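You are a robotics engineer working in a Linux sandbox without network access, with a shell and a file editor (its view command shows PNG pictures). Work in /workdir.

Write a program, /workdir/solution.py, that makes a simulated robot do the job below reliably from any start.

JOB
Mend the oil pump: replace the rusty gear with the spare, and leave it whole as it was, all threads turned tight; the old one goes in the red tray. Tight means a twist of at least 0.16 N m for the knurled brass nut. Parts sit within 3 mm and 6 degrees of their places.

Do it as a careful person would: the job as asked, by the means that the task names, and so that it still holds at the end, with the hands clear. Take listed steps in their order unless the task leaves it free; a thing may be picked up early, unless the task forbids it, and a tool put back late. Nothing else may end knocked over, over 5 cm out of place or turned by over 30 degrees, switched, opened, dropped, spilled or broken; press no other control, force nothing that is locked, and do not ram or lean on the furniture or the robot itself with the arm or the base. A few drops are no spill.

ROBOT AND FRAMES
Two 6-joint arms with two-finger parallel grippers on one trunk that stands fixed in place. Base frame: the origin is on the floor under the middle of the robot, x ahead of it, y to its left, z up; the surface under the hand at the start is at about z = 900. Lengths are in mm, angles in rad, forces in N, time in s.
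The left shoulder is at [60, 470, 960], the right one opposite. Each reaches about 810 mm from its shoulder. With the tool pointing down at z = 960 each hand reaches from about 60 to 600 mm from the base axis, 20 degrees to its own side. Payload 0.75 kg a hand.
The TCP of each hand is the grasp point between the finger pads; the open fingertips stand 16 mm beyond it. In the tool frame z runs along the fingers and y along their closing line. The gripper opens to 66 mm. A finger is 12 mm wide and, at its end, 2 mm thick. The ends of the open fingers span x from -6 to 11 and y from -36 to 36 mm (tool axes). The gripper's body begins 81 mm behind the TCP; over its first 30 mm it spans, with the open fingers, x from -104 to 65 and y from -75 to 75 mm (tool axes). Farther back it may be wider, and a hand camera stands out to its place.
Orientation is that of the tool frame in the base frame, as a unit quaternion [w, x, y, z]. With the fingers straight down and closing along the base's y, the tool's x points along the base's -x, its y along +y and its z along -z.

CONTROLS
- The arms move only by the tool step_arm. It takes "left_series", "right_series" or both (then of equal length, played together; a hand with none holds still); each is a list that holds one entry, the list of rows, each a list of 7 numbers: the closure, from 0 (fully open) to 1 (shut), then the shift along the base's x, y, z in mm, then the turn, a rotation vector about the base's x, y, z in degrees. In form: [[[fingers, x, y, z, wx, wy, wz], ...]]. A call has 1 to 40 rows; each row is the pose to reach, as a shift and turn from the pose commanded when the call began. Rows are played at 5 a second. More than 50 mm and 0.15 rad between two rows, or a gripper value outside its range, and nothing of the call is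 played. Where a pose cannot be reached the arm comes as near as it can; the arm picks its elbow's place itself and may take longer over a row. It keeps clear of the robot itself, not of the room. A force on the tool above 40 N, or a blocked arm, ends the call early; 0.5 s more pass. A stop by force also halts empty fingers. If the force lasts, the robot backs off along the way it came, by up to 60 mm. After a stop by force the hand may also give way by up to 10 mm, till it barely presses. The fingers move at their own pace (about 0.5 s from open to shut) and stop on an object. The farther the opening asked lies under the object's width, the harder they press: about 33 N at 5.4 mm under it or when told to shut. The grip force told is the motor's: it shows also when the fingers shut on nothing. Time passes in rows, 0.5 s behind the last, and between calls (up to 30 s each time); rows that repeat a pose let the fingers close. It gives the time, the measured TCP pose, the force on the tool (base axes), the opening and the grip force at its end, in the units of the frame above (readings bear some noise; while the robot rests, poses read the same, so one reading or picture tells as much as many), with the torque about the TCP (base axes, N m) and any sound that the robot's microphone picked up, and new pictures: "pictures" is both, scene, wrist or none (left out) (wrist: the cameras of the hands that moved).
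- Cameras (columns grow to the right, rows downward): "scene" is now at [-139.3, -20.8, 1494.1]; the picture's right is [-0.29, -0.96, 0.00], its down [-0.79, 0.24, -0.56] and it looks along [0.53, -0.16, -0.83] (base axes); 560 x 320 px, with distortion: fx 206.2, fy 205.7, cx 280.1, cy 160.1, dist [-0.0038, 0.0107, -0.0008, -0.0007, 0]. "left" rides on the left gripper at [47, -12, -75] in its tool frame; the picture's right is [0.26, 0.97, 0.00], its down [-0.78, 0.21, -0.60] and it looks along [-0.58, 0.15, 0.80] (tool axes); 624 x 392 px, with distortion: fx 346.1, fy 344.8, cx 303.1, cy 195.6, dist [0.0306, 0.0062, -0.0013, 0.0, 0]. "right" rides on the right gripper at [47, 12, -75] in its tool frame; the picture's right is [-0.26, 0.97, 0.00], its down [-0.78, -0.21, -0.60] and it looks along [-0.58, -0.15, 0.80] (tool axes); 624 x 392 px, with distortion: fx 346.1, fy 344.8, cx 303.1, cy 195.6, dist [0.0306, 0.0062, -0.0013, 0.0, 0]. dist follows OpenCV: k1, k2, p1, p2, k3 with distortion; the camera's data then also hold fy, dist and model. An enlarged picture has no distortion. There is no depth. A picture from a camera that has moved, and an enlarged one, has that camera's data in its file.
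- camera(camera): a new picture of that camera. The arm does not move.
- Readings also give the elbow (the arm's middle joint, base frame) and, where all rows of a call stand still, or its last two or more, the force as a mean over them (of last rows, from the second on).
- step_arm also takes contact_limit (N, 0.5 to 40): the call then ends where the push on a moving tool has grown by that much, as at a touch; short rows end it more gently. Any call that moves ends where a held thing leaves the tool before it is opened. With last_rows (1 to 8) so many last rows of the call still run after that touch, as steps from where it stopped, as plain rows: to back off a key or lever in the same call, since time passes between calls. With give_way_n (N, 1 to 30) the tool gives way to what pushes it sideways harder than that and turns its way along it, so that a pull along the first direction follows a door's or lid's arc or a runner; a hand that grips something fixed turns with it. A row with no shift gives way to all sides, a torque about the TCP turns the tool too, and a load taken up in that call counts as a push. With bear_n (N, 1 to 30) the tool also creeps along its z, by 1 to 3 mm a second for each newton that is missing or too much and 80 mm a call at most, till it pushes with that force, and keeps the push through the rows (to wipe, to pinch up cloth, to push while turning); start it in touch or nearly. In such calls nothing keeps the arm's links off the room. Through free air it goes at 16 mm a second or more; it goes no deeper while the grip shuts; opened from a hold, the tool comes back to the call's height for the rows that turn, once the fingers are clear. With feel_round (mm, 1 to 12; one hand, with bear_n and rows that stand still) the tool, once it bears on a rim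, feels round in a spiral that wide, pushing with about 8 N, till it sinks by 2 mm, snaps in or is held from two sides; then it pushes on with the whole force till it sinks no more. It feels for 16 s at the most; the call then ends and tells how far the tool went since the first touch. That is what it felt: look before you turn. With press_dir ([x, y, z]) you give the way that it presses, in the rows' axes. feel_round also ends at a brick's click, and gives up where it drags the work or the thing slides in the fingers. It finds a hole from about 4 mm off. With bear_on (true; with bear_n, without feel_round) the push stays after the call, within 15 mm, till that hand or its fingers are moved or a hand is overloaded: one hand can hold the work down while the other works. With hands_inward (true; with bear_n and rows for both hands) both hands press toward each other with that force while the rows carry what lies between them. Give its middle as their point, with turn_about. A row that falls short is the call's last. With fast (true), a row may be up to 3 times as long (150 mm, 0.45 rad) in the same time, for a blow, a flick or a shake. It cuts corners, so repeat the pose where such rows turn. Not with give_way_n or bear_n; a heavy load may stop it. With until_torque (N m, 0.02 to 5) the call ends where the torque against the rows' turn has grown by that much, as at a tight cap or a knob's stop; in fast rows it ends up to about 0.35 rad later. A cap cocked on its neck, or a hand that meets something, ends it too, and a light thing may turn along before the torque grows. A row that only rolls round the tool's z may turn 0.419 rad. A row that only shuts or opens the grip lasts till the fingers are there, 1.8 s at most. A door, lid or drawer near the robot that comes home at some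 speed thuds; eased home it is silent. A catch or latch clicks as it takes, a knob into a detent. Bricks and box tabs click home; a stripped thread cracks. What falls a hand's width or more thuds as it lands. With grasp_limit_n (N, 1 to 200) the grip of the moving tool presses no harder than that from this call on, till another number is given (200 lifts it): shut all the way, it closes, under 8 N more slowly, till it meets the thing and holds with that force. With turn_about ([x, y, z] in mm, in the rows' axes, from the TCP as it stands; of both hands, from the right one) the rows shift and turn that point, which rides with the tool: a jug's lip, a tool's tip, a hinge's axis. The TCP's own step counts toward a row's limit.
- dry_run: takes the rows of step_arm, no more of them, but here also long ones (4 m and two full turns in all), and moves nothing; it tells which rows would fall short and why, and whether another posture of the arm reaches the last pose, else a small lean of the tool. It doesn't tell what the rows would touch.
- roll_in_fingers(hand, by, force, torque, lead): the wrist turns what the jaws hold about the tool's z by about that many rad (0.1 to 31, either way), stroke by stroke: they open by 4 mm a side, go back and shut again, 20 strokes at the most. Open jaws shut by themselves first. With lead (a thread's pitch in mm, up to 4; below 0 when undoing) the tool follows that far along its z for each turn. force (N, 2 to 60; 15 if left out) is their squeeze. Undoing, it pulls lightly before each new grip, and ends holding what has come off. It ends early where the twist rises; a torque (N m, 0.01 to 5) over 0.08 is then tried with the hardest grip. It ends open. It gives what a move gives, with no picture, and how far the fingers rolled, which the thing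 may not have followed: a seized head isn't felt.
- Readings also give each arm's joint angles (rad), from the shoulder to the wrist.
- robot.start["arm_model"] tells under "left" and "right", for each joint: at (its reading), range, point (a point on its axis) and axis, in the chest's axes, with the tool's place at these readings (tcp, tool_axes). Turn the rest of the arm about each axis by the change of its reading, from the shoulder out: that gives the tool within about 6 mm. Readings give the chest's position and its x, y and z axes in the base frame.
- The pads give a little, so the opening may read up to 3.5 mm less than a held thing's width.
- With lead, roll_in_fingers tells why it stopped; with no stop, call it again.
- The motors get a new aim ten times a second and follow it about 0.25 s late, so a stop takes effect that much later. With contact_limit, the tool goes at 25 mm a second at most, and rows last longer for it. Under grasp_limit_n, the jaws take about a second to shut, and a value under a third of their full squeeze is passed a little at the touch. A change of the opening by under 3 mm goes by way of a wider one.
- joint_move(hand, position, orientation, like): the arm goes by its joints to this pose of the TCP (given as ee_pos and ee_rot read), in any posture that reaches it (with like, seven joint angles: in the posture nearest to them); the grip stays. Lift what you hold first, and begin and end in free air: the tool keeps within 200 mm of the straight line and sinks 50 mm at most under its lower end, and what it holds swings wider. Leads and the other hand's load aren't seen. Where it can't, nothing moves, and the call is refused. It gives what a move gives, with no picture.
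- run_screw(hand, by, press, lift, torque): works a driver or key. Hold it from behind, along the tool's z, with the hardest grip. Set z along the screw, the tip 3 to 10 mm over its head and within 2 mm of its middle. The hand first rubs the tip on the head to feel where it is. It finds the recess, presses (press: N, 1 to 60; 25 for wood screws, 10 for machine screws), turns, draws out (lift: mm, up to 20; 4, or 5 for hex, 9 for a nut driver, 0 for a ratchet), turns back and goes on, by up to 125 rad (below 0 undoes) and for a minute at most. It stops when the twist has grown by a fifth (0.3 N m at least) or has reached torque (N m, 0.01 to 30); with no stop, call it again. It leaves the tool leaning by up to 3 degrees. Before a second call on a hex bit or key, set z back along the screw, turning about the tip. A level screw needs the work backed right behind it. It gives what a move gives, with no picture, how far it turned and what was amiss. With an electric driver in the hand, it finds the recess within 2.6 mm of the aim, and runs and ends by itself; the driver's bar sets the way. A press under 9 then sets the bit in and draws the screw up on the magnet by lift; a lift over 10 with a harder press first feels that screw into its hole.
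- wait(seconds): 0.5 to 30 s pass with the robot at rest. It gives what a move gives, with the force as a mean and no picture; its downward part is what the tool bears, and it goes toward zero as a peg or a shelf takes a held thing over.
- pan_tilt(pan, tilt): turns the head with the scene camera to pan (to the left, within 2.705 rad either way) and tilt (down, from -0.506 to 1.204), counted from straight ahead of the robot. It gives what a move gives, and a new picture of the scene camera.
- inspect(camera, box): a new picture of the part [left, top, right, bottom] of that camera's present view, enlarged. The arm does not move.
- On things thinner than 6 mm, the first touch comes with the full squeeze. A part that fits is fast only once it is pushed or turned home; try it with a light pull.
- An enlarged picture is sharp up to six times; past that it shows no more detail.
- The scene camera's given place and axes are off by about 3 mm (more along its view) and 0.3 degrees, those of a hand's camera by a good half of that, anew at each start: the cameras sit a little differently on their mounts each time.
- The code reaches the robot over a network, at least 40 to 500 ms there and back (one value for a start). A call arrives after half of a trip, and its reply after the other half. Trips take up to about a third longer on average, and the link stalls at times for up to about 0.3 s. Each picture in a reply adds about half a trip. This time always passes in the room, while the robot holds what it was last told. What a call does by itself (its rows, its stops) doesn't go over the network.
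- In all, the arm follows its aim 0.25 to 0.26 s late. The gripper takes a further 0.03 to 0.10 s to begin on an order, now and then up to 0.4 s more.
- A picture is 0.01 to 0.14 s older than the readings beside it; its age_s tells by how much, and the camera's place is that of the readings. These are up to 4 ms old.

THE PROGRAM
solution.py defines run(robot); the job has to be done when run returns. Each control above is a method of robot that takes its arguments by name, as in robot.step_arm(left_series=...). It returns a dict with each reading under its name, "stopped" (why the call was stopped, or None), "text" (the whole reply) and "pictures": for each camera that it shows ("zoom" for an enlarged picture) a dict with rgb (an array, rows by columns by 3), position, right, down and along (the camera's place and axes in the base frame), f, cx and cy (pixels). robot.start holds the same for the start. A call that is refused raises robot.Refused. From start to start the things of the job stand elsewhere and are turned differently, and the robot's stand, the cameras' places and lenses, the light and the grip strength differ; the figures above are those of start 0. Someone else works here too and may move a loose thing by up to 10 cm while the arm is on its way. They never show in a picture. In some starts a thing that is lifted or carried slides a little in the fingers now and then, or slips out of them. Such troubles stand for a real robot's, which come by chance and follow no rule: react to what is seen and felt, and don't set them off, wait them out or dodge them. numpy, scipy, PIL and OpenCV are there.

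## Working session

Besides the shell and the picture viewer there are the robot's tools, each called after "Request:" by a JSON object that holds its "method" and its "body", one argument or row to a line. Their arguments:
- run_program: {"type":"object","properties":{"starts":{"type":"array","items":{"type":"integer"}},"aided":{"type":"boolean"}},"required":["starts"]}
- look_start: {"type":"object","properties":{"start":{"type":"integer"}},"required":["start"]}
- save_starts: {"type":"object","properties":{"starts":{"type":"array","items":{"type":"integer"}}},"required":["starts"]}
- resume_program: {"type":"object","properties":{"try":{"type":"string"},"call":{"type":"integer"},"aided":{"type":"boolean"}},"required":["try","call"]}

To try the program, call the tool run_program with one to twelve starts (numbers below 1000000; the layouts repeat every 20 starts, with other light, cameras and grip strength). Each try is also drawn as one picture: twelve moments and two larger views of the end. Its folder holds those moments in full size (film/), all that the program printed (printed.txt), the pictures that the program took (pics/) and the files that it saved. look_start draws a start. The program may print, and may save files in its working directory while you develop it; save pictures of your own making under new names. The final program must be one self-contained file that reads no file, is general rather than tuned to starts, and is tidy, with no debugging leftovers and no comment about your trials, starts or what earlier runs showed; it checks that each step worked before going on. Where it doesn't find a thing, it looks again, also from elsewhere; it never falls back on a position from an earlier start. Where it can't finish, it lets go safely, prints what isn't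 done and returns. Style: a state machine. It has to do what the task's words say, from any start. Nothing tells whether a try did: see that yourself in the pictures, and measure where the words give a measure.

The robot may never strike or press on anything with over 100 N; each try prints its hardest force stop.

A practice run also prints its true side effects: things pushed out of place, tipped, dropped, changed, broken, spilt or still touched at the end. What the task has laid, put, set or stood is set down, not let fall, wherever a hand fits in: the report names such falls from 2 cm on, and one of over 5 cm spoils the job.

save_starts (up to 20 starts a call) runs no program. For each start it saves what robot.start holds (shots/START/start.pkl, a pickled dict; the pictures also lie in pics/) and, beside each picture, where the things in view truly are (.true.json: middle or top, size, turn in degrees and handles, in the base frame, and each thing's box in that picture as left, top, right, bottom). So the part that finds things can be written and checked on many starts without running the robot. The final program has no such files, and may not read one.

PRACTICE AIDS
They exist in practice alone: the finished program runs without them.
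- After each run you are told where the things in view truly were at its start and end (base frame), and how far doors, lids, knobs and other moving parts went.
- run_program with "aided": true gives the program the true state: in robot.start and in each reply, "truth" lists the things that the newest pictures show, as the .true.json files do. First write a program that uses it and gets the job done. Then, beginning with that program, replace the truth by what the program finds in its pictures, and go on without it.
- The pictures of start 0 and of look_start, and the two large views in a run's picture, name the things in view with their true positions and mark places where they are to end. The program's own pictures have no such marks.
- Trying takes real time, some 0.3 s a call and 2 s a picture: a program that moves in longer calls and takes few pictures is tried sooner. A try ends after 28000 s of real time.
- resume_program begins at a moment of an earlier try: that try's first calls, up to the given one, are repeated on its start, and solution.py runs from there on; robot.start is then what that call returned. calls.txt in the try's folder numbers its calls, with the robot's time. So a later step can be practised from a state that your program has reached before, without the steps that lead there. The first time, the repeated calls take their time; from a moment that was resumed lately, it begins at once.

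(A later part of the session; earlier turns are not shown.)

```bash
cd /workdir && cat src/c_parts.py src/d_kin.py src/e_arm.py
```

```text
# ---------------------------------------------------------------- the parts, each in its own frame (mm)

STUDS = [(-52, -36), (52, 36), (52, -36), (-52, 36)]     # crosswise
DRIVER, IDLER = (-18, 0), (18, 0)
GEAR_SEAT = 17.0         # heights over the bench: a gear's foot in its bore,
FACE = 46.0              # the body's joint face,
COVER_TOP = 53.0         # the nuts' seat,
STUD_TOP = 64.0
SHAFT_TOP = 88.0
TEETH_FOOT = 10.5        # over a gear's foot
TOOTH = 30 * DEG
PITCH = 1.25
THREAD = 8.0             # a nut's rise from its seat to where it runs off the thread


def circle(r, z, at=(0, 0), n=24):
    a = np.arange(n) * 2 * math.pi / n
    return np.c_[at[0] + r * np.cos(a), at[1] + r * np.sin(a), np.full(n, float(z))]


def rounded(half_x, half_y, r, z, n=5):
    corners = []
    for k, (sx, sy) in enumerate(((1, 1), (-1, 1), (-1, -1), (1, -1))):
        a = (k + np.linspace(0, 1, n + 1)) * math.pi / 2
        corners.append(np.c_[sx * (half_x - r) + r * np.cos(a), sy * (half_y - r) + r * np.sin(a), np.full(n + 1, float(z))])
    return np.vstack(corners)


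def cylinder(r, z0, z1, cue=None, at=(0, 0)):
    return Solid(np.r_[circle(r, z0, at), circle(r, z1, at)], cue)


def slab(half_x, half_y, r, z0, z1, cue=None):
    return Solid(np.r_[rounded(half_x, half_y, r, z0), rounded(half_x, half_y, r, z1)], cue)


def box(xs, ys, zs, cue=None):
    return Solid(list(itertools.product(xs, ys, zs)), cue)


def teeth(channel):
    profile = np.array([[13.7, -2.25], [14.7, -2.25], [18, -1.9], [20.5, -0.7], [20.5, 0.7], [18, 1.9], [14.7, 2.25], [13.7, 2.25]])
    low, high = (np.c_[profile, np.full(len(profile), z)] for z in (TEETH_FOOT, 28.4))
    tooth = [Solid(np.r_[low[1:-1], high[1:-1]], (channel, 1, 0.5)), Line(high[1:-1], (channel, 1, 1), closed=False),
             Line(low[1:-1], (channel, 1, 1), -Z, closed=False)]
    return [piece for k in range(12) for piece in placed(tooth, spun(pose(), k * TOOTH))]


def gear_shape(channel):
    return teeth(channel) + [cylinder(14.9, TEETH_FOOT, 28.4), cylinder(6.9, 1, TEETH_FOOT, (channel, 1, 0.5)),
                             Solid(np.r_[circle(6.9, 28.4), circle(6.9, 46.2), circle(5.4, 48)], (BRIGHT, 0, 1)),
                             Line(circle(5.4, 48), (BRIGHT, 0, 0.5))]


def cover_shape():
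    return [Solid(np.r_[rounded(65, 49, 13, 0.6), rounded(65, 49, 13, 6), rounded(64, 48, 12, 7)], (BRIGHT, 1, 1)),
            slab(31.9, 13.5, 13.4, 7, 18.9), Line(rounded(31.9, 13.45, 13.35, 18.9), (BRIGHT, 1, 0.5)),
            cylinder(11.2, 18.9, 21.5, None, IDLER), Line(circle(11.2, 21.5, IDLER), (BRIGHT, 1, 1)),
            Line(circle(7.85, 18.9, DRIVER), (BRIGHT, -1, 1)), *(Line(circle(4.9, 7, at), (BRIGHT, -1, 0.5)) for at in STUDS)]


def body_shape():
    shape = [slab(94.85, 69.85, 1, 0, 10.9), Line(rounded(94.85, 69.85, 1, 10.9), (BRIGHT, 0, 0.5)),
             slab(64.75, 48.65, 12.2, 10.9, 45, (WARM, -1, 1)), cylinder(6.8, FACE, SHAFT_TOP - 1, (BRIGHT, 0, 0.4), DRIVER)]
    for s in (-1, 1):
        shape += [box((55 * s, 87.6 * s), (-13.4, 13.4), (10.9, 19.1), (WARM, -1, 1)),
                  cylinder(6.2, 19.1, 24.8, (WARM, 1, 0.4), (s * 77, 0)),
                  Solid(np.r_[circle(9.4, s * 51, (0, 28.7)), circle(9.4, s * 59.7, (0, 28.7))][:, [0, 2, 1]], (WARM, 1, 0.4))]
    return shape + [Solid(np.r_[circle(3.9, FACE, at), circle(3.9, STUD_TOP - 1.2, at), circle(2.9, STUD_TOP - 0.2, at)], (BRIGHT, 0, 1))
                    for at in STUDS]


def open_face():
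    a = np.linspace(-1, 1, 30) * (math.pi - math.acos(18 / 21.6))
    return [Line(rounded(65, 49, 13, FACE), (BRIGHT, 0, 1)),
            *(Line(np.c_[s * (18 + 21.6 * np.cos(a)), 21.6 * np.sin(a), np.full(len(a), FACE)], (BRIGHT, -1, 1),
                   closed=False, inside=(s * 18, 0, FACE)) for s in (1, -1))]


Grip = namedtuple("Grip", "held width lean")     # held: the thing's pose in the tool frame


def grips(point, width, leans, azimuths=(0,), aside=2.0):
    """Ways to take a thing at a point on its axis, with the fingers leant against that axis by so many degrees."""
    return [Grip(pose((2.5 if lean else aside, 0, 7.6 + min(2.4, 4.8 * abs(math.sin(lean * DEG)))))
                 @ inv(pose(point, attitude(azimuth * DEG, lean * DEG))), width, lean)
            for lean in leans for azimuth in azimuths]


def tilt_in(grip):
    """The angle between a held thing's axis and the fingers."""
    return angle_between(grip.held[:3, 2], -Z)


class Kind:
    """What is known of one sort of thing: its edges (shape), the room it takes (bulk), its tint, the spins about
    its axis that look different and those that leave it the same (symmetry), the tilts at which it can rest,
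    its grips, and how far it must be drawn straight up to be clear of its seat."""

    def __init__(self, shape, bulk, tint, radius, spins, symmetry=(0,), tilts=(), grips=(), draw=0):
        self.shape, self.bulk, self.tint, self.radius, self.grips, self.draw = shape, bulk, np.array(tint), radius, grips, draw
        self.spins, self.symmetry, self.tilts = (np.radians(list(a)) for a in (spins, symmetry, tilts))
        self.corners = np.vstack([solid.corners for solid in bulk])
        self.middle = (self.corners.min(0) + self.corners.max(0)) / 2

    def resting(self, point, R=np.eye(3)):
        """The pose, turned by R, in which it rests on a level surface with its middle over that point."""
        return pose([*(point - R @ self.middle)[:2], point[2] - (self.corners @ R[2]).min()], R)

    def alike(self, T):
        return [spun(T, angle) for angle in self.symmetry]


NUT_BULK = [cylinder(10.8, 6.8, 18.4, (WARM, 1, 1)), cylinder(7.3, 0, 6.8, (WARM, 1, 0.7))]
NUT = Kind(NUT_BULK + [Line(circle(4.13, 18.4), (BRIGHT, -1, 1)), Line(circle(4.13, 0), (BRIGHT, -1, 1), -Z)], NUT_BULK,
           (0.065, 0.15, 0.1), 12, [0], range(0, 360, 15), (90, 180), grips((0, 0, 12.6), 21.6, range(-180, 180, 6), aside=0), 15)
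GEAR_BULK = [cylinder(20.5, TEETH_FOOT, 28.4), cylinder(6.9, 0, 48)]
GEAR_GRIPS = grips((0, 0, 41), 13.8, range(-72, 73, 8)) + grips((0, 0, 19.5), 41, range(100, 261, 10))
SPARE, RUSTY = (Kind(gear_shape(channel), GEAR_BULK, tint, 22, (0, 10, 20), range(0, 360, 30), (40, 90, 124, 180), GEAR_GRIPS, 33)
                for channel, tint in ((BRIGHT, (-0.015, 0, 0.13)), (WARM, (0.17, 0.11, 0.08))))
COVER = Kind(cover_shape(), [slab(65, 49, 13, 0, 7), slab(32, 13.5, 13, 7, 21.5)], (-0.02, -0.02, 0.19), 52,
             range(0, 360, 15), grips=grips((-4, 0, 18), 27, range(-30, 31, 6), (180, 0)), draw=47)
BODY, OPEN_FACE = body_shape(), open_face()
DRIVER_TEETH = [piece for piece in teeth(BRIGHT) if isinstance(piece, Line)]
PUMP = Kind(BODY + placed(COVER.shape, pose(Z * FACE)) + [p for at in STUDS for p in placed(NUT.shape, pose([*at, COVER_TOP]))],
            [slab(95, 70, 1, 0, 11), slab(65, 49, 12, 11, FACE - 1.5), box((-88, 88), (-14, 14), (11, 25)), box((-10, 10), (-60, 60), (19, 38)),
             cylinder(7, FACE, SHAFT_TOP, None, DRIVER), *(cylinder(4, FACE, STUD_TOP, None, at) for at in STUDS)],
            COVER.tint, 60, range(0, 360, 12))
TRAY = Kind([Solid(np.r_[rounded(69.3, 54, 11, 0), rounded(70.6, 55.6, 11, 29.5)], (WARM, 1, 1)),
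             Line(rounded(67.4, 52.4, 8, 29.5), (BRIGHT, 0, 0.3))],
            [box((-70, 70), (-55, 55), (0, 4)), *(box((s * 63, s * 71), (-56, 56), (0, 30)) for s in (1, -1)),
             *(box((-71, 71), (s * 48, s * 56), (0, 30)) for s in (1, -1))], (0.37, 0.01, 0.11), 60, range(0, 180, 12))
BLOCK = Kind([slab(50, 50, 4.5, 0, 18, (WARM, 1, 1)), Line(circle(7.2, 18), (BRIGHT, -1, 1))], [slab(50, 50, 4.5, 0, 18)],
             (0.04, 0.09, 0.18), 52, range(0, 90, 10))
LEAFLET = Kind([Line([[-211, -99, 0], [211, -99, 0], [211, 53, 263], [-211, 53, 263]], (BRIGHT, 1, 1), (0, -0.87, 0.5))],
               [Solid([[x, y, z] for x in (-222, 222) for y, z in ((-110, 0), (48, 274), (108, 0))])],
               (-0.01, 0, 0.21), 170, range(-170, 0, 8))


# ---------------------------------------------------------------- the gripper, in the tool frame

def both_fingers(points, opening):
    """Points of a finger, with y counted outward from its pad, on either side."""
    return [(np.array(points, float) + Y * opening / 2) * [1, side, 1] for side in (1, -1)]


def finger_edges(opening):
    corners = [[17.9, 5.8, -35], [8.35, 0, 16], [-1.3, -0.2, 15.3], [-19.2, 4.7, -35], [8.3, 1.8, 16], [18.6, 24.1, -35]]
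    return [Line(points, (BRIGHT, 0, weight), -Z, False, (far + ridge) / 2)
            for near, tip, heel, far, back, ridge in both_fingers(corners, opening)
            for points, weight in (([tip, heel, far], 1), ([back, ridge], 1), ([tip, near], 0.5))]


FINGER = [[8.5, 0, 16], [-1.5, 0, 16], [8.5, 2, 16], [-1.5, 2, 16], [20, 5, -45], [-23, 4, -45], [21, 29, -45], [-23, 29, -45]]
FINGER_ROOT = [[32, -1.5, -47], [35, 40, -47], [-30, -1.5, -47], [-30, 40, -47], [-30, -1.5, -70], [25, -1.5, -70], [-30, 40, -70]]
FINGER_BULK = [[Solid(points) for points in both_fingers(part, 0)] for part in (FINGER, FINGER_ROOT)]
HAND_BULK = [Solid([[x, s * y, z] for x, y in ((65, 40), (35, 75), (-35, 75), (-104, 45)) for s in (1, -1) for z in (-81, -125)]),
             box((33, 62), (-27, 27), (-81, -62)), cylinder(55, -240, -125)]


def gripper_bulk(T, opening):
    return placed(HAND_BULK, T) + [solid.at(T @ pose(Y * side * opening / 2))
                                   for pair in FINGER_BULK for solid, side in zip(pair, (1, -1))]


# ---------------------------------------------------------------- the arms

JOINTS = [0, 1, 3, 4, 5, 6]      # the third reading is no joint
WRIST = 200.0                    # from the wrist's centre to the TCP
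REACH = 593.0                    # the farthest that the wrist is taken from the shoulder
SLACK = 6.0                      # and how much farther, where a thing turns out to need it


def from_quaternion(q):
    return Rotation.from_quat([q[1], q[2], q[3], q[0]]).as_matrix()


def to_quaternion(R):
    x, y, z, w = Rotation.from_matrix(R).as_quat()
    return [float(w), float(x), float(y), float(z)]


class Chain:
    """Forward and inverse kinematics of one arm, from the model that the robot gives."""

    def __init__(self, start, hand):
        model, chest = start["arm_model"][hand], np.array(start["chest position"], float)
        self.at = np.array(model["at"])[JOINTS]
        self.points = np.array(model["point"])[JOINTS] + chest
        self.axes = np.array([unit(axis) for axis in np.array(model["axis"])[JOINTS]])
        self.range = np.array(model["range"])[JOINTS]
        self.tool = pose(model["tcp"] + chest, Rotation.from_matrix(np.array(model["tool_axes"]).T).as_matrix())
        self.shoulder = self.points[1]

    def forward(self, q):
        """The tool's pose, its Jacobian, and a point on each joint's axis."""
        T, axes, points = np.eye(4), np.zeros((6, 3)), np.zeros((6, 3))
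        for i in range(6):
            axes[i], points[i] = T[:3, :3] @ self.axes[i], T[:3, :3] @ self.points[i] + T[:3, 3]
            R = turn(self.axes[i] * (q[i] - self.at[i]))
            T = T @ pose(self.points[i] - R @ self.points[i], R)
        T = T @ self.tool
        return T, np.vstack([np.cross(axes, T[:3, 3] - points).T, axes.T]), points

    def inverse(self, T, q):
        q = np.array(q, float)
        for _ in range(40):
            here, J, _ = self.forward(q)
            step = np.linalg.lstsq(J, difference(T, here), rcond=None)[0]
            q += step * min(1, 0.3 / (np.abs(step).max() + 1e-12))
            q[2] = max(q[2], 0.03)
            if np.abs(step).max() < 1e-5:
                break
        return q


class Arm:
    """One soft arm. All poses are true poses in the world: drift is the step from the motors' reading to
    the true pose, and is kept up to date by the hand's camera. Commands carry extra for the joints' sag and friction."""

    def __init__(self, robot, side):
        self.robot, self.side = robot, side
        self.chain = Chain(robot.start, side)
        self.drift = np.zeros(6)
        self.bias = np.zeros(6)         # learnt extra for each joint
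        self.note(robot.start)
        self.resync()
        self.opening = 66.0
        view = View(robot.start["pictures"][side])
        self.mount, self.calibration = inv(self.read) @ view.T, Fit(pose())
        self.calibrate(view)

    def calibrate(self, view):
        """Finds the camera's true place on the hand from where its picture shows the fingers."""
        view.T = self.mount
        fit = locate(view, finger_edges(self.width), [pose(Z * z) for z in (-4, -2, 0, 2, 4)], 22, spread(3, 0.1), keep=5)
        if fit.holds(120, 0.5) and fit.merit > self.calibration.merit:
            self.mount, self.calibration = inv(fit.T) @ self.mount, fit

    def note(self, reply):
        s = self.side
        self.read = pose(reply[s + "_ee_pos"], from_quaternion(reply[s + "_ee_rot"]))
        self.q = self.chain.inverse(self.read, np.array(reply[s + "_joint angles"])[JOINTS])
        self.width = reply[s + "_gripper_width"]
        self.force, self.torque = np.array(reply[s + "_wrist_force"]), np.array(reply[s + "_torque"])

    def resync(self):
        """Takes the measured pose for the commanded one, where that is not known: at the start and after a stop."""
        self.command, self.goal, self.slide = self.read, self.q, np.zeros(6)
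        self.in_step = False

    def get_in_step(self):
        """In free air: gives the arm one absolute command, from which all further rows count."""
        if not self.in_step:
            command = self.command_for(self.goal, np.zeros(6))
            self.note(self.robot.joint_move(hand=self.side, position=command[:3, 3].tolist(), orientation=to_quaternion(command[:3, :3]),
                                            like=np.insert(self.goal, 2, 0).tolist()))
            self.command, self.in_step = command, True

    @property
    def pose(self):
        return moved(self.read, self.drift)

    @property
    def target(self):
        return moved(self.chain.forward(self.goal)[0], self.drift)

    def as_read(self, T):
        return moved(T, -self.drift)

    def radial(self, T):
        return heading(T[:3, 3] - self.chain.shoulder)

    def roll(self, T):
        """The bearing of the tool at T, counted from the direction in which the arm reaches out."""
        return wrap(heading(-slant_of(T).T @ T[:3, 0]) - self.radial(T))

    def stretch(self, T):
        """The distance from the shoulder to the wrist with the tool at T."""
        return math.dist(apply(self.as_read(T), -Z * WRIST), self.chain.shoulder)

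    def joints_for(self, T):
        return self.chain.inverse(self.as_read(T), [self.radial(T), 0.3, 0.9, 0, 1.8, -self.roll(T)])

    def reaches(self, T, slack=0.0):
        if not 220 < self.stretch(T) <= REACH + slack:
            return False
        q = self.joints_for(T)
        return q[4] > 0.35 and np.all(q > self.chain.range[:, 0] + 0.06) and np.all(q < self.chain.range[:, 1] - 0.06)

    def leant_into_reach(self, T):
        axis = np.cross(level(self.radial(T)), Z)
        for lean in np.arange(0, 50) * DEG:
            leant = turned_about(T, T[:3, 3], turn(axis * lean))
            if self.stretch(leant) <= REACH + SLACK:
                break
        return leant

    def command_for(self, q, slide):
        """The command that holds the joints at q against their sag, and pulls them on against
        their friction in the directions that slide gives."""
        out = np.linalg.norm((self.chain.forward(q)[2] - self.chain.shoulder)[:, :2], axis=1)
        sag = np.array([0, 0.039 * out[4], 0.028 * (out[4] - out[2]), 0, 0, 0]) * 1e-3
        friction = np.array([2.5, 0.026 * out[4], 8.5, 3, 4, 3.5]) * 1e-3
        return self.chain.forward(q - sag + friction * slide + self.bias)[0]

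    def commands(self, poses):
        """The commands that lead the tool through the poses."""
        out = []
        for T in poses:
            q = self.chain.inverse(self.as_read(T), self.goal)
            self.slide = np.clip(self.slide + (q - self.goal) / 0.002, -0.8, 0.8)
            self.goal = q
            out.append(self.command_for(q, self.slide))
        return out

    def play(self, commands, **options):
        """Plays the commands in turn, with steps between those that lie too far apart for one row."""
        most, path = (0.44 if options.get("fast") else 0.145), []
        for T in commands:
            path += self.line(T, 48, path[-1] if path else self.command, most)
        for first in range(0, len(path), 40):
            steps = [difference(T, self.command) for T in path[first:first + 40]]
            rows = [[1 - self.opening / 66, *map(float, d[:3]), *map(float, np.degrees(d[3:]))] for d in steps]
            reply = self.robot.step_arm(**{self.side + "_series": [rows]}, **options)
            self.note(reply)
            self.command = path[first + len(rows) - 1]
            if reply["stopped"]:
                self.resync()
                raise Setback(f"the {self.side} arm stopped: {reply['stopped']}")

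    def line(self, T, step, start=None, most_turn=0.12):
        start = self.target if start is None else start
        d = difference(T, start)
        rows = int(max(np.linalg.norm(d[:3]) / step, np.linalg.norm(d[3:]) / most_turn)) + 1
        return [moved(start, d * (k + 1) / rows) for k in range(rows)]

    def move(self, T, step=15.0):
        self.play(self.commands(self.line(T, step)))

    def error(self, T, point=(0, 0, 0)):
        """How far a point that rides with the tool is from where it would be with the tool at T."""
        return apply(T, point) - apply(self.pose, point)

    def settle(self, T, across=1.0, along=2.0, point=(0, 0, 0), above=5.0, tries=4):
        """Brings the tool to T, to within so many mm across and along the vertical if it can. It comes
        down the last bit in a dying shake of all joints, after which friction holds none of them back."""
        signs = np.array([1.5, 1.2, -1.25, 2, 1.7, 1.7])
        for _ in range(tries):
            commands = self.commands(self.line(shifted(T, Z * above), 12.0))
            for k, size in enumerate([*np.linspace(1.8, 0.5, 8), 0]):
                self.goal = self.chain.inverse(self.as_read(shifted(T, Z * above * max(0, 1 - k / 4))), self.goal)
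                commands.append(self.command_for(self.goal, signs * size * (-1) ** k))
            self.slide = np.zeros(6)
            self.play(commands)
            miss = self.error(T, point)
            log("      settle", miss, np.degrees(difference(T, self.pose)[3:]), "bias", self.bias * 1e3)  #dev
            if flat(miss) < across and abs(miss[2]) < along:
                return
            self.bias = np.clip(self.bias + 0.6 * (self.goal - self.q), -0.03, 0.03)

    def lower(self, T, push, step=3.0):
        """Down to T in small steps. Returns True where it meets something first, and then stops pressing."""
        free = self.force[2]
        for k, next_pose in enumerate(self.line(T, step)):
            self.play(self.commands([next_pose]))
            log("      lower", self.error(next_pose), self.force, round(self.pose[2, 3] - T[2, 3], 1))  #dev
            if self.force[2] - free > push:
                self.goal, self.slide = self.q, np.zeros(6)
                self.play([self.command_for(self.goal, self.slide)])
                return True
        return False

    def fingers(self, opening, squeeze=200):
        self.opening = float(np.clip(opening, 0, 66))
        self.play([self.command], grasp_limit_n=squeeze)

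    def look(self):
        view = View(self.robot.camera(camera=self.side)["pictures"][self.side])
        if not self.calibration.support:
            self.calibrate(view)
        view.T = self.pose @ self.mount
        mask = np.zeros(view.hidden.shape, np.uint8)
        for corners in both_fingers(FINGER, self.width) + both_fingers(FINGER_ROOT, self.width):
            uv = view.pixels(apply(inv(self.mount), corners))
            cv2.fillConvexPoly(mask, cv2.convexHull(uv.astype(np.int32)), 1)
        view.hidden = cv2.dilate(mask, np.ones((7, 7), np.uint8)) > 0
        return view
```

```bash
cd /workdir && cat src/f_bench.py && sed -n 1,260p src/g_hand.py
```

```text
# ---------------------------------------------------------------- what is where

class Place(Enum):
    UNKNOWN = auto()
    LOOSE = auto()
    HAND = auto()
    PUMP = auto()
    TRAY = auto()


class Thing:
    def __init__(self, name, kind, seat=None):
        self.name, self.kind, self.place = name, kind, Place.UNKNOWN
        self.seat = seat        # its pose in the pump's frame, when it is fitted
        self.T = None           # where it was last known to be
        self.tight = False

    @property
    def middle(self):
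        return apply(self.T, self.kind.middle)


class Bench:
    """The things of the job and those that stand in its way, and how to find them in pictures."""

    def __init__(self, robot):
        self.robot = robot
        self.pump, self.tray = Thing("pump", PUMP), Thing("red tray", TRAY)
        self.leaflet, self.block = Thing("leaflet", LEAFLET), Thing("block", BLOCK)
        self.cover = Thing("cover", COVER, pose(Z * FACE))
        self.rusty, self.spare = (Thing(name, kind, pose([*IDLER, GEAR_SEAT])) for name, kind in (("rusty gear", RUSTY), ("spare", SPARE)))
        self.nuts = [Thing(f"nut {k + 1}", NUT, pose([*at, COVER_TOP])) for k, at in enumerate(STUDS)]
        self.things = [self.pump, self.tray, self.leaflet, self.block, self.cover, self.rusty, self.spare, *self.nuts]
        self.scene = self.ground = self.edge = None

    def seat(self, thing, rise=0.0):
        return shifted(self.pump.T @ thing.seat, Z * rise)

    def rise(self, thing):
        return thing.T[2, 3] - self.seat(thing)[2, 3]

    def solids(self, *but):
        return [solid for thing in self.things if thing not in but and thing.place not in (Place.UNKNOWN, Place.HAND)
                for solid in placed(thing.kind.bulk, thing.T)]

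    def pump_edges(self, but=None):
        """The pump as it now stands, in its own frame, and the things that this takes in."""
        fitted = [t for t in (self.cover, *self.nuts) if t.place is Place.PUMP and t is not but]
        shape = BODY + (OPEN_FACE if self.cover.place is not Place.PUMP else [])
        for thing in fitted:
            shape = shape + placed(thing.kind.shape, inv(self.pump.T) @ thing.T)
        return shape, [self.pump, *fitted]

    def floor_under(self, point, solids):
        top = np.array([*point[:2], BENCH + 60])
        return top[2] - 60 * min([1, *(solid.entry(top, np.array([-60 * Z]))[0] for solid in solids)])

    def identify(self, view, thing, point, mm, loose):
        """Tries a thing, in each way that it can rest, within so many mm of where the view shows a point.
        Loose tells how far off the view's own pose may be, in mm and degrees."""
        kind, eye, others = thing.kind, view.T[:3, 3], self.solids(thing)
        supports = []
        for z in BENCH + np.array([0, 4, 11, 18, FACE, COVER_TOP]):
            under = eye + (point - eye) * (z + kind.middle[2] - eye[2]) / (point[2] - eye[2])
            if z == BENCH or (kind.grips and abs(self.floor_under(under, others) - z) < 2):
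                supports.append([*under[:2], z])
        pixels = min(mm * view.f[0] / math.dist(eye, point), 60)
        best = Fit(None)
        for tilts, give in (([0], 0), (kind.tilts, 8)):
            turns = [turn(level(toward) * tilt) @ turn(Z * spin) for tilt in tilts for spin in kind.spins
                     for toward in np.arange(0, 360, 30 if 0 < tilt < math.pi else 360) * DEG]
            if turns and best.share < 0.65:
                prior = spread((15, 15, loose[0] + give / 4), (loose[1] + give, loose[1] + give, 12))
                guesses = [kind.resting(np.array(support), R) for support in supports for R in turns]
                best = best_of([best, locate(view, kind.shape, guesses, pixels, prior, others, 4 + give // 2, on_level=True)])
        log(f"    identify {thing.name} at {point.round()}: {best.support:.0f} {best.share:.2f}", apply(best.T, kind.middle) if best.support else "", round(tilt_of(best.T) / DEG) if best.support else "")  #dev
        return best

    def search(self, view, thing, close_up, loose, patches=5):
        """Looks for a thing where the view has patches of its tint; close_up(point) gives a view of each."""
        kind, near = thing.kind, None if thing.T is None else thing.middle
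        twins = [t.middle for t in self.things if t is not thing and t.kind.bulk is kind.bulk and t.place not in (Place.UNKNOWN, Place.HAND)]
        fits = []
        for point in Map(view, BENCH + kind.middle[2]).blobs(kind.tint, kind.radius, self.solids(thing), near)[:patches]:
            fit = self.identify(close_up(point), thing, point, 12 + 0.6 * kind.radius, loose)
            if fit.holds(25, 0.45) and all(math.dist(apply(fit.T, kind.middle), twin) > kind.radius for twin in twins):
                fits.append(fit)
                if fit.share > 0.6:
                    break
        if fits:
            self.found(thing, max(fits, key=lambda fit: fit.share).T)
        return bool(fits)

    def found(self, thing, T):
        """Notes a thing's pose, and from that its place."""
        if tilt_of(T) < 5 * DEG:
            T = turned_about(T, apply(T, thing.kind.middle), turn_onto(T[:3, 2], Z))
        if not thing.kind.grips:
            T = shifted(T, Z * (BENCH - T[2, 3]))
        if thing is self.pump:
            self.carry_fitted(T)
        thing.T, thing.place = T, Place.LOOSE
        if thing.seat is not None and self.sits(thing):
            thing.place = Place.PUMP
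        elif thing is self.rusty and self.tray.place is Place.LOOSE:
            if np.all(np.abs(apply(inv(self.tray.T), thing.middle)) < (58, 44, 34)):
                thing.place = Place.TRAY

    def carry_fitted(self, T):
        """The fitted things go with the pump to the pose T. When it is first found, it is whole."""
        if self.pump.T is None:
            for thing in (self.cover, self.rusty, *self.nuts):
                thing.T, thing.place = T @ thing.seat, Place.PUMP
            return
        for thing in self.things:
            if thing.place is Place.PUMP:
                thing.T = T @ inv(self.pump.T) @ thing.T

    def sits(self, thing):
        off = difference(thing.T, self.seat(thing))
        turned = thing is self.cover and abs(off[5]) > 4 * DEG
        return flat(off) < 3 and flat(off[3:]) < 6 * DEG and not turned and -4 < off[2] < (THREAD + 2 if thing.kind is NUT else 3)

    def over_pump(self, point):
        return bool(np.all(np.abs(apply(inv(self.pump.T), point)[:2]) < (95, 70)))

    def face(self, pan=0.0, tilt=0.85):
        self.scene = View(self.robot.pan_tilt(pan=pan, tilt=tilt)["pictures"]["scene"])

    def enlarged(self, point, zoom):
        half = np.array([self.scene.width, self.scene.height]) / zoom / 2
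        middle = np.clip(self.scene.project(point), half, [self.scene.width, self.scene.height] - half)
        box = [int(round(v)) for v in (*(middle - half), *(middle + half))]
        return View(self.robot.inspect(camera="scene", box=box)["pictures"]["zoom"])

    def scan(self, thing):
        """Looks for a thing with the head's camera, as it now faces."""
        zoom = min(6.0, 300 / thing.kind.radius)
        return self.search(self.scene, thing, lambda point: self.enlarged(point, zoom), (1.0, 0.5))

    def chart(self):
        """Notes the bench's front edge and where it is cluttered."""
        self.ground = Map(self.scene, BENCH)
        self.edge = self.ground.brink(self.pump.T[:3, 3])

    def depth(self, points):
        """How far points lie in from the bench's front edge."""
        return (points - self.edge[0]) @ self.edge[1]

    def spots(self, thing, wish):
        """Free spots for a thing on the bench and, for a gear, on the block round its hole.
        Those come first for which wish(points) is least."""
        radius, solids = thing.kind.radius, self.solids(thing)
        window = np.ones((2 * int(radius / Map.CELL) + 1,) * 2, np.uint8)
        clutter = cv2.dilate(self.ground.roughness() + ~self.ground.shown, window)[::4, ::4].ravel()
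        points = self.ground.points[::4, ::4].reshape(-1, 3)
        if thing.kind.bulk is GEAR_BULK and self.block.place is Place.LOOSE:
            points, clutter = np.r_[points, apply(self.block.T, circle(29, 18, n=12))], np.r_[clutter, np.full(12, 0.4)]
        depth = self.depth(points)
        cost = wish(points) + 150 * clutter + 2 * np.maximum(0, 70 - depth)
        room = cylinder(radius + 8 * (thing.kind is NUT), 0, 20)
        for k in np.argsort(cost):
            if radius + 15 < depth[k] < 240:
                here = room.at(pose(points[k]))
                if all(here.gap(solid) > 11 for solid in solids if solid.corners[:, 2].max() > points[k, 2] + 1):
                    yield points[k]

    def rests(self, thing, point, held, tilts):
        """The poses in which a thing may be let go at a spot, tilted about the fingers' closing line by so many degrees."""
        kind, solids = thing.kind, self.solids(thing)
        closing = unit(held[1, :3] * [1, 1, 0])
        poses = [kind.resting(point, turn(Z * yaw * DEG) @ turn(closing * tilt * DEG)) for tilt in tilts for yaw in range(0, 360, 15)]
        if kind is COVER:
            poses = [T for T in poses if self.depth(apply(T, kind.corners)).min() > 12
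                     and all(kind.bulk[0].at(T).gap(solid) > 15 for solid in solids)]
        return poses


# ---------------------------------------------------------------- a hand at work

STANDOFF = 45.0          # a hand looks at a thing from so far behind its grasp
SPREAD = 15.0            # the fingers open so much wider than the thing
CLUTCH = 28.0            # at this squeeze the pads slip on a nut at about 0.3 N m, which spares the thread
TIGHT = 0.16 + 0.07      # N m on a nut, with an allowance for the wrist's own friction

Plan = namedtuple("Plan", "effort grip source")


class Hand(Arm):
    """An arm that knows the bench. Goals are given as a function from a grip to the poses that the thing may end in."""

    def __init__(self, robot, side, bench):
        super().__init__(robot, side)
        self.bench = bench
        self.home = pose([260, self.chain.shoulder[1], 1140], attitude(0))
        self.load = self.grip = None
        self.pump_drift = None          # as it was last found at the pump
        self.cover_drift = None         # as it was when the hand took the cover off: a held cover hides the pump

    # ------------------------------------------------------------ planning

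    def clearance(self, bulk, solids):
        return min([*(piece.corners[:, 2].min() - BENCH for piece in bulk), *(piece.gap(solid) for piece in bulk for solid in solids)])

    def ranked(self, grip, poses):
        """Those poses of a held thing that are roughly in reach, with the effort of each, the easiest first."""
        options, back = [], inv(grip.held)
        for T in poses:
            G = T @ back
            slant, stretch = angle_between(G[:3, 2], -Z) / DEG, self.stretch(G)
            if slant < 56 and stretch <= REACH + SLACK:
                options.append((slant + 5 * abs(self.roll(G)) + 0.2 * max(0, stretch - 560), T))
        return sorted(options, key=lambda option: option[0])

    def fits(self, thing, grip, T, solids, slack=0.0):
        """Whether the hand can come to a thing at T, or leave it there, and draw it straight up."""
        G = T @ inv(grip.held)
        return (self.reaches(shifted(G, Z * thing.kind.draw), slack) and self.reaches(G, slack) and
                all(self.clearance(gripper_bulk(backed(G, mm), grip.width + SPREAD), solids) > 2.5 - slack / 2 for mm in (0, 22, STANDOFF)))

    def choose(self, thing, grip, poses, slack=0.0):
        solids = self.bench.solids(thing)
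        return next((T for _, T in self.ranked(grip, poses) if self.fits(thing, grip, T, solids, slack)), None)

    def plan(self, thing, T, goals, slack=0.0):
        """The easiest way to take a thing at T so that it can go on to one of its goals, if there is any."""
        sources, options = thing.kind.alike(T), []
        for grip in thing.kind.grips:
            here = self.ranked(grip, sources)
            there = here and self.ranked(grip, goals(grip))
            if there:
                options.append((here[0][0] + there[0][0] + 0.2 * abs(grip.lean), grip))
        for effort, grip in sorted(options, key=lambda option: option[0]):
            source = self.choose(thing, grip, sources, slack)
            if source is not None and self.choose(thing, grip, goals(grip), slack) is not None:
                return Plan(effort, grip, source)
        return None

    def goal_for(self, goals):
        """Where the load, as it now sits in the fingers, is best taken; None if the hand cannot."""
        poses = goals(self.grip)
        T = self.choose(self.load, self.grip, poses)
        return self.choose(self.load, self.grip, poses, SLACK) if T is None else T

    # ------------------------------------------------------------ moving

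    def bulk(self, T):
        return gripper_bulk(T, self.width) + (placed(self.load.kind.bulk, T @ self.grip.held) if self.load else [])

    def crossing(self, T, height, bow):
        """Level poses from above the present one to above T; bow bends them toward the robot."""
        ends = self.target, T
        points, rolls = [E[:3, 3] for E in ends], [self.roll(E) for E in ends]
        slants = [turn_vector(slant_of(E)) for E in ends]
        steps = max(flat(points[1] - points[0]) / 30, abs(rolls[1] - rolls[0]) / 0.14, math.dist(*slants) / 0.1)
        poses = []
        for s in np.linspace(0, 1, int(steps) + 2):
            p, roll, slant = ((1 - s) * a + s * b for a, b in (points, rolls, slants))
            at = pose([p[0] - bow * math.sin(math.pi * s), p[1], max(p[2], height)])
            poses.append(pose(at[:3, 3], turn(slant) @ attitude(self.radial(at) + roll)))
        return poses

    def travel(self, T):
        """Up, across and down to T, no higher than it takes to keep clear of all that is known."""
        self.get_in_step()
        self.bias = np.zeros(6)
        solids = self.bench.solids()
        hang = max(E[2, 3] - min(piece.corners[:, 2].min() for piece in self.bulk(E)) for E in (self.target, T))
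        routes = []
        for over, bow in itertools.product((50, 80, 110, 150), (0, 50)):
            poses = self.crossing(T, BENCH + over + hang, bow)
            routes.append((min(self.clearance(self.bulk(self.leant_into_reach(P)), solids) for P in poses), poses))
            if routes[-1][0] > 15:
                break
        room, poses = max(routes, key=lambda route: route[0])
        log(f"    {self.side} travel to {T[:3, 3].round()} room {room:.0f} of {len(routes)}")  #dev
        self.follow(self.line(poses[0], 20) + poses[1:] + self.line(T, 20, poses[-1]))

    def follow(self, poses):
        self.play(self.commands([self.leant_into_reach(P) for P in poses]))

    def overlook(self, point, height):
        """Goes to where the camera has a point in the middle of its picture, from so far above."""
        out = level(self.radial(pose(point)))
        self.travel(self.leant_into_reach(pose(point + Z * height - out * 0.45 * height, attitude(heading(out)))))

    def retire(self):
        if math.dist(self.target[:3, 3], self.home[:3, 3]) > 30:
            self.travel(self.home)

    def turn_to_pump(self):
        if self.pump_drift is not None:
            self.drift = self.pump_drift

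    # ------------------------------------------------------------ looking

    def load_solids(self):
        return placed(self.load.kind.bulk, self.pose @ self.grip.held) if self.load else []

    def correct(self, C, view):
        self.drift, view.T = difference(C @ self.pose, self.read), C @ view.T

    def anchor(self, view, but=None):
        """Ties the arm's readings to the pump as a view shows it. Tells whether it does."""
        pump = self.bench.pump
        shape, things = self.bench.pump_edges(but)
        others = self.bench.solids(*things) + self.load_solids()
        prior = spread(5, 1.5, self.pose[:3, 3] - pump.T[:3, 3])
        fit = locate(view, shape, [pump.T], 12, prior, others)
        if self.pump_drift is None or fit.share < 0.6:
            fit = best_of([fit, locate(view, shape, [spun(pump.T, a * DEG) for a in (-4, 0, 4)], 50, prior / 8, others, 6)])
        log(f"    anchor {fit.support:.0f} {fit.share:.2f}", difference(pump.T @ inv(fit.T) @ self.pose, self.pose) * UNITS, "abs", difference(pump.T @ inv(fit.T) @ self.pose, self.read) * UNITS)  #dev
        show(view, shape, fit.T, others, "anchor")  #dev
        if not fit.holds(70, 0.45):
            return False
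        self.correct(pump.T @ inv(fit.T), view)
        self.pump_drift = self.drift
        return True

    def view_pump(self, but=None):
        view = self.look()
        if not self.anchor(view, but):
            self.pump_drift = None
            raise Setback("the pump does not show where it was")
        return view

    def gauge(self, thing):
        """Measures how a thing sits on the pump, and notes its place from that."""
        view, bench, kind = self.view_pump(thing), self.bench, thing.kind
        others, prior = bench.solids(thing), spread((0.6, 0.6, 3), (1, 1, 8))
        fit = best_of(refine(view, kind.shape, spun(bench.seat(thing, rise), spin), prior, others)
                      for rise in np.arange(0, 20, 3.0) for spin in kind.spins[kind.spins < TOOTH])
        log(f"    gauge {thing.name} {fit.support:.0f} {fit.share:.2f}", difference(fit.T, bench.seat(thing)) * UNITS)  #dev
        show(view, kind.shape, fit.T, others, "gauge")  #dev
        if not fit.holds(25, 0.4):
            thing.place = Place.UNKNOWN
            raise Setback(f"the {thing.name} does not show on the pump")
        bench.found(thing, fit.T)

    def sight(self, thing, mm):
        """Finds a loose thing anew, within so many mm of where it was or else anywhere in view."""
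        bench, kind, view = self.bench, thing.kind, self.look()
        anchored = bench.over_pump(thing.middle) and self.anchor(view)
        pixels = mm * view.f[0] / math.dist(view.T[:3, 3], thing.middle)
        guesses = [spun(thing.T, spin) for spin in kind.spins[kind.spins < TOOTH]]
        tilt = 8 if tilt_of(thing.T) > 5 * DEG else 0.7 if kind is NUT else 2.5
        fit = locate(view, kind.shape, guesses, pixels, spread((10, 10, 4), (tilt, tilt, 10)), bench.solids(thing) + self.load_solids())
        log(f"    sight {thing.name} {fit.support:.0f} {fit.share:.2f}", difference(fit.T, thing.T) * UNITS)  #dev
        show(view, kind.shape, fit.T, (), "sight")  #dev
        if fit.share < 0.55 and kind.grips:
            fit = best_of([fit, bench.identify(view, thing, thing.middle, 20, (4, 2.5))])
        if not fit.holds(40, 0.45):
            if self.load or not bench.search(view, thing, lambda point: view, (4, 2.5), 3):
                thing.place = Place.UNKNOWN
                raise Setback(f"the {thing.name} is not where it was")
            return
        T = fit.T
        floor = bench.floor_under(T[:3, 3], bench.solids(thing))
        if not anchored and tilt_of(T) < 9 * DEG and abs(T[2, 3] - floor) < 12:
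            upright = pose([*T[:2, 3], floor], turn_onto(T[:3, 2], Z) @ T[:3, :3])
            self.correct(upright @ inv(T), view)
            T = upright
        bench.found(thing, T)

    def review(self, thing, mm):
        if thing.place is not Place.PUMP:
            self.sight(thing, mm)
        elif thing.kind is COVER:
            self.view_pump()
        else:
            self.gauge(thing)

    def watch(self):
        """Sees how the load now sits in the fingers. Returns the view."""
        self.feel()
        view, kind = self.look(), self.load.kind
        T = self.pose @ self.grip.held
        axes = np.kron(np.eye(2), self.pose[:3, :3])
        prior = axes @ spread((3, 1, 3), (1.5, 5, 5), np.array([2, 0, 8]) - self.grip.held[:3, 3]) @ axes.T
        fit = refine(view, kind.shape, T, prior, reaches=(9, 6, 4, 2.5))
        if fit.share < 0.7:
            pinch = apply(self.pose, (2, 0, 8))
            guesses = [turned_about(spun(T, spin), pinch, turn(self.pose[:3, 1] * swing * DEG))
                       for swing in (-24, -12, 0, 12, 24) for spin in kind.spins[kind.spins < TOOTH]]
            fit = best_of([fit, locate(view, kind.shape, guesses, 30, prior / 4)])
        log(f"    watch {self.load.name} {fit.support:.0f} {fit.share:.2f}", difference(inv(self.pose) @ fit.T, self.grip.held) * UNITS)  #dev
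        show(view, kind.shape, fit.T, (), "watch")  #dev
        if fit.holds(20, 0.5):
            self.grip = self.grip._replace(held=inv(self.pose) @ fit.T)
        return view

    # ------------------------------------------------------------ taking and leaving

    def pinches(self, grip):
        return -5 < self.width - grip.width < 2

    def feel(self):
        """Makes sure that the load is still between the fingers."""
        self.load.T = self.pose @ self.grip.held
        if self.width < self.grip.width - 6:
            thing, self.load = self.load, None
            thing.place = Place.UNKNOWN
            raise Setback(f"the {thing.name} slipped out of the fingers")

    def pinch(self, thing, grip, squeeze=200):
        self.fingers(0, squeeze)
        if not self.pinches(grip):
            width = self.width
            self.fingers(grip.width + SPREAD)
            raise Setback(f"the fingers shut to {width:.0f} mm on the {thing.name}")

    def take_on(self, thing, grip):
        self.load, self.grip = thing, grip
        thing.place, thing.tight = Place.HAND, False

    def back_off(self):
        self.follow(self.line(backed(self.target, STANDOFF), 10))

    def let_go(self):
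        thing, self.load = self.load, None
        T = self.pose @ self.grip.held
        self.bench.found(thing, turned_about(T, T[:3, 3], turn_onto(T[:3, 2], Z)) if tilt_of(T) < 12 * DEG else T)
        self.fingers(self.grip.width + SPREAD)
        self.back_off()

    def pick(self, thing, goals):
        """Takes a thing so that it can go on to one of its goals, and draws it up."""
        fitted = thing.place is Place.PUMP
        self.turn_to_pump()
        for visit in range(5):
            plan = self.plan(thing, thing.T, goals) or self.plan(thing, thing.T, goals, SLACK)
            if not plan:
                raise Setback(f"the {self.side} hand finds no grasp on the {thing.name}")
            stand = self.leant_into_reach(backed(plan.source @ inv(plan.grip.held), STANDOFF))
            off = difference(stand, self.target)
            if visit and np.linalg.norm(off[:3]) < 20 and np.linalg.norm(off[3:]) < 0.6:
```

```bash
cd /workdir && sed -n 260,505p src/g_hand.py
```

```text
            if visit and np.linalg.norm(off[:3]) < 20 and np.linalg.norm(off[3:]) < 0.6:
                break
            self.fingers(plan.grip.width + SPREAD)
            self.travel(stand)
            self.review(thing, 20)
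        else:
            raise Setback(f"the {thing.name} does not stay in one place")
        grip, thing.T = plan.grip, plan.source
        log(f"  {self.side} picks {thing.name} lean {grip.lean} roll {self.roll(stand):.2f} effort {plan.effort:.0f}")  #dev
        self.fingers(grip.width + SPREAD)
        G = thing.T @ inv(grip.held)
        self.follow(self.line(stand, 10) + self.line(backed(G, 18), 10, stand))
        self.review(thing, 6)
        source = min(thing.kind.alike(thing.T), key=lambda T: np.linalg.norm(difference(T, plan.source)[3:]))
        off = difference(source, plan.source)
        if np.linalg.norm(off[:3]) > 10 or np.linalg.norm(off[3:]) > 20 * DEG:
            raise Setback(f"the {thing.name} has moved")
        self.settle(source @ inv(grip.held), 1.2, 1.5)
        self.pinch(thing, grip)
        self.take_on(thing, grip._replace(held=inv(self.pose) @ source))
        self.watch()
        if fitted and thing.kind is COVER:
            self.cover_drift = self.drift = difference(source @ inv(self.grip.held), self.read)
        self.lift()

    def lift(self):
        self.follow(self.line(shifted(self.target, Z * (self.load.kind.draw + 3)), 5))
        self.feel()

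    def put(self, goals):
        """Sets the load down in one of its goals, lets go, and sees how it has come to rest."""
        thing = self.load
        for step in (self.travel, lambda T: self.move(T, 10)):
            goal = self.goal_for(goals)
            if goal is None:
                raise Setback(f"the {self.side} hand cannot set the {thing.name} down there")
            step(shifted(goal @ inv(self.grip.held), Z * (thing.kind.draw + 8)))
            self.watch()
        G = goal @ inv(self.grip.held)
        self.move(shifted(G, Z * 12), 8)
        if not self.lower(shifted(G, -Z * 16), 6) or self.pose[2, 3] - G[2, 3] > 11:
            raise Setback(f"the {thing.name} met nothing to rest on where it should")
        self.feel()
        self.drift = self.drift + np.r_[0, 0, G[2, 3] - self.pose[2, 3], 0, 0, 0]
        self.let_go()
        self.sight(thing, 10)

    # ------------------------------------------------------------ fitting

    def height(self, goal):
        return (self.pose @ self.grip.held)[2, 3] - goal[2, 3]

    def line_up(self, goal, rise):
        """Holds the load so far over its goal on the pump, with both seen in the same pictures."""
        self.turn_to_pump()
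        if self.load.kind is COVER and self.cover_drift is not None:
            self.drift = self.cover_drift
        self.travel(shifted(goal @ inv(self.grip.held), Z * (rise + 8)))
        for _ in range(3):
            view = self.watch()
            if self.load.kind is not COVER and not self.anchor(view):
                raise Setback("the pump does not show past the load")
            G, foot = shifted(goal, Z * rise) @ inv(self.grip.held), self.grip.held[:3, 3]
            log("    line_up", difference(G @ self.grip.held, self.pose @ self.grip.held) * UNITS)  #dev
            if flat(self.error(G, foot)) < 0.7 and abs(self.error(G, foot)[2]) < 2.5:
                return
            self.settle(G, 0.6, 2.0, foot)

    def wriggle(self, goal, twist, rounds):
        """Bears lightly on the load and stirs it in widening circles. Tells whether it has sunk in."""
        start = self.height(goal)
        for k in range(rounds):
            poses = []
            for s in k + np.arange(1, 11) / 10:
                stirred = spun(shifted(goal, Z * (start - 3.5) + (0.8 + 0.8 * s) * level(2 * math.pi * s)), twist * s * math.sin(4.2 * math.pi * s))
                poses.append(stirred @ inv(self.grip.held))
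            self.play(self.commands(poses))
            log("      wriggle", k, (self.pose @ self.grip.held)[:3, 3] - goal[:3, 3], self.force)  #dev
            if self.height(goal) < start - 1.8:
                return True
        return False

    def insert(self, goal, entry, twist):
        """Lowers the load into its seat on the pump, and lets go once it is home."""
        thing = self.load
        self.line_up(goal, entry + 4)
        for _ in range(5):
            self.lower(shifted(goal @ inv(self.grip.held), -Z * 6), 7)
            self.feel()
            log(f"    insert rests at {self.height(goal):.1f}")  #dev
            if self.height(goal) < 2.5:
                self.let_go()
                if thing.kind is COVER:
                    self.overlook(goal[:3, 3], 85)
                self.gauge(thing)
                if thing.place is not Place.PUMP:
                    raise Setback(f"the {thing.name} does not sit home")
                return
            if not self.wriggle(goal, twist, 6):
                break
        raise Setback(f"the {thing.name} catches {self.height(goal):.0f} mm over its seat")

    def driver_phase(self):
        """How the driving gear's teeth stand in the open pump, or None if they do not show."""
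        pump = self.bench.pump
        self.turn_to_pump()
        self.overlook(apply(pump.T, Z * FACE), 75)
        view, axis = self.view_pump(), pump.T @ pose([*DRIVER, GEAR_SEAT])
        others = self.bench.solids() + self.load_solids()
        fit = best_of(refine(view, DRIVER_TEETH, spun(axis, spin), spread(0.4, (0.3, 0.3, 8)), others, (4, 3, 2)) for spin in np.arange(6) * TOOTH / 6)
        log(f"    driver {fit.support:.0f} {fit.share:.2f}", difference(fit.T, axis) * UNITS)  #dev
        show(view, DRIVER_TEETH, fit.T, others, "driver")  #dev
        return difference(fit.T, axis)[5] if fit.holds(25, 0.35) else None

    # ------------------------------------------------------------ nuts

    def sweep(self, nut):
        """The grip that turns a nut farthest in one stroke, with the lowest and highest spin of that stroke."""
        self.turn_to_pump()
        seat, solids = self.bench.seat(nut), self.bench.solids(nut)
        spins = self.radial(seat) - heading(seat[:3, 0]) + np.linspace(-2.85, 2.85, 31)
        best = None
        for grip in (grip for grip in NUT.grips if 0 <= grip.lean <= 42):
            fitting = itertools.groupby(spins, lambda spin: self.fits(nut, grip, spun(seat, spin), solids))
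            run = max((list(group) for fits, group in fitting if fits), key=len, default=[])
            merit = len(run) - grip.lean / 4
            if len(run) > 3 and (best is None or merit > best[0]):
                best = merit, grip, run[0], run[-1]
            if len(run) > 16:
                break
        return best and best[1:]

    def viewing_spin(self, nut, low, high):
        """The spin between low and high at which the camera looks most nearly across the pump."""
        middle = (low + high) / 2
        return float(np.clip(middle + wrap(heading(-nut.seat[:3, 3]) - middle), low, high))

    def on_stud(self, nut, spin, rise):
        return spun(self.bench.seat(nut, float(np.clip(rise, 0, THREAD))), spin)

    def stroke(self, nut, grip, first, last, rise, lead=PITCH, press=0.0):
        """Goes round a stud from one spin to another, following the thread. Returns the nut's new rise."""
        spins = np.linspace(first, last, int(abs(last - first) / (0.2 if grip.lean else 0.39)) + 2)[1:]
        rises = rise + (spins - first) * lead / (2 * math.pi)
        self.play(self.commands([shifted(self.on_stud(nut, *at), -Z * press) @ inv(grip.held) for at in zip(spins, rises)]), fast=True)
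        return rises[-1]

    def regrip(self, nut, grip, first, last, rise, squeeze):
        """Opens, goes round to the start of the next stroke, and shuts on the nut again."""
        self.fingers(grip.width + SPREAD - 3)
        self.stroke(nut, grip, first, last, rise, lead=0)
        G = self.on_stud(nut, last, rise) @ inv(grip.held)
        log("      regrip", self.error(G), f"rise {rise:.1f}")  #dev
        if flat(self.error(G)) > 2 or abs(self.error(G)[2]) > 2.5:
            self.settle(G, 1.5, 2)
        self.pinch(nut, grip, squeeze)

    def straddle(self, nut, grip, low, high):
        """Puts the open fingers round a nut on its stud. Returns their spin and the nut's rise."""
        spin = self.viewing_spin(nut, low, high)
        self.fingers(grip.width + SPREAD - 3)
        self.travel(self.leant_into_reach(backed(self.on_stud(nut, spin, self.bench.rise(nut)) @ inv(grip.held), STANDOFF)))
        self.gauge(nut)
        if nut.place is not Place.PUMP:
            raise Setback(f"the {nut.name} is not on its stud")
        rise = float(np.clip(self.bench.rise(nut), 0, THREAD))
        G = self.on_stud(nut, spin, rise) @ inv(grip.held)
        self.follow(self.line(backed(G, 14), 10))
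        self.view_pump()
        self.settle(G, 1.5, 2)
        return spin, rise

    def comes_along(self):
        """Pulls lightly on a pinched nut. Tells whether it came along; if not, stops pulling."""
        start, height = self.target, self.pose[2, 3]
        self.move(shifted(start, Z * 7), 4)
        came = self.pose[2, 3] - height > 3.5
        log(f"    pull {self.pose[2, 3] - height:.1f}", self.force)  #dev
        if not came:
            self.move(start, 4)
        return came

    def unscrew(self, nut, grip, low, high):
        """Turns a nut off its stud and draws it up."""
        spin, rise = self.straddle(nut, grip, low, high)
        nut.tight = False
        while rise < THREAD + 3:
            self.regrip(nut, grip, spin, low, rise, 200)
            spin, rise = high, self.stroke(nut, grip, low, high, rise, press=1.0)
            nut.T = self.on_stud(nut, spin, rise)
            log("      undo", self.error(nut.T @ inv(grip.held)), self.force, self.torque, self.width)  #dev
            if rise > THREAD + 0.4 and self.comes_along():
                self.take_on(nut, grip)
                self.lift()
                return
        raise Setback(f"the {nut.name} does not come off")

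    def start_nut(self, low, high):
        """Puts the held nut on its stud and gives it its first stroke, till the thread holds it. Returns its rise."""
        nut = self.load
        spin = self.viewing_spin(nut, min(low + 2.5, high), high)
        goal = self.on_stud(nut, spin, THREAD)
        self.line_up(goal, 7)
        self.lower(shifted(goal @ inv(self.grip.held), -Z * 6), 6, 2)
        log(f"    nut rests at {self.height(goal):.1f}")  #dev
        if self.height(goal) > 1.2:
            self.wriggle(goal, 0, 4)
        self.feel()
        rise = self.stroke(nut, self.grip, spin, low, THREAD, press=2.5)
        log("      first", self.error(self.on_stud(nut, low, rise) @ inv(self.grip.held)), self.force, self.torque, self.width)  #dev
        if self.comes_along():
            raise Setback(f"the {nut.name} has not taken the thread")
        self.load = None
        nut.T, nut.place = self.on_stud(nut, low, rise), Place.PUMP
        return rise

    def twist(self):
        return -self.torque @ self.read[:3, 2]

    def screw(self, nut, grip, low, high, spin, rise):
        """From fingers that are round a nut at that spin, runs it down till it is tight, and sees that it is home."""
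        squeeze = CLUTCH
        while rise > -3:
            self.regrip(nut, grip, spin, high, rise, squeeze)
            spin = high
            log(f"      pinched twist {self.twist():.2f}")  #dev
            while spin > low:
                last = max(low, spin - max(0.45, (rise - 1) / PITCH * 2 * math.pi))
                spin, rise = last, self.stroke(nut, grip, spin, last, rise, press=1.0 + 1.5 * (rise > THREAD - 1))
                nut.T = self.on_stud(nut, spin, rise)
                log(f"      screw rise {rise:.2f} twist {self.twist():.2f}", self.error(nut.T @ inv(grip.held)), self.force, self.torque, self.width)  #dev
                if self.twist() > TIGHT and rise < 2.5:
                    self.fingers(grip.width + SPREAD - 3)
                    self.stroke(nut, grip, spin, self.viewing_spin(nut, low, high), rise, lead=0)
                    self.back_off()
                    self.gauge(nut)
                    if nut.place is not Place.PUMP or self.bench.rise(nut) > 2:
                        raise Setback(f"the {nut.name} binds before it is home")
                    return
            if rise < -1:
                squeeze = 1.4 * CLUTCH
        raise Setback(f"the {nut.name} does not get tight")
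```

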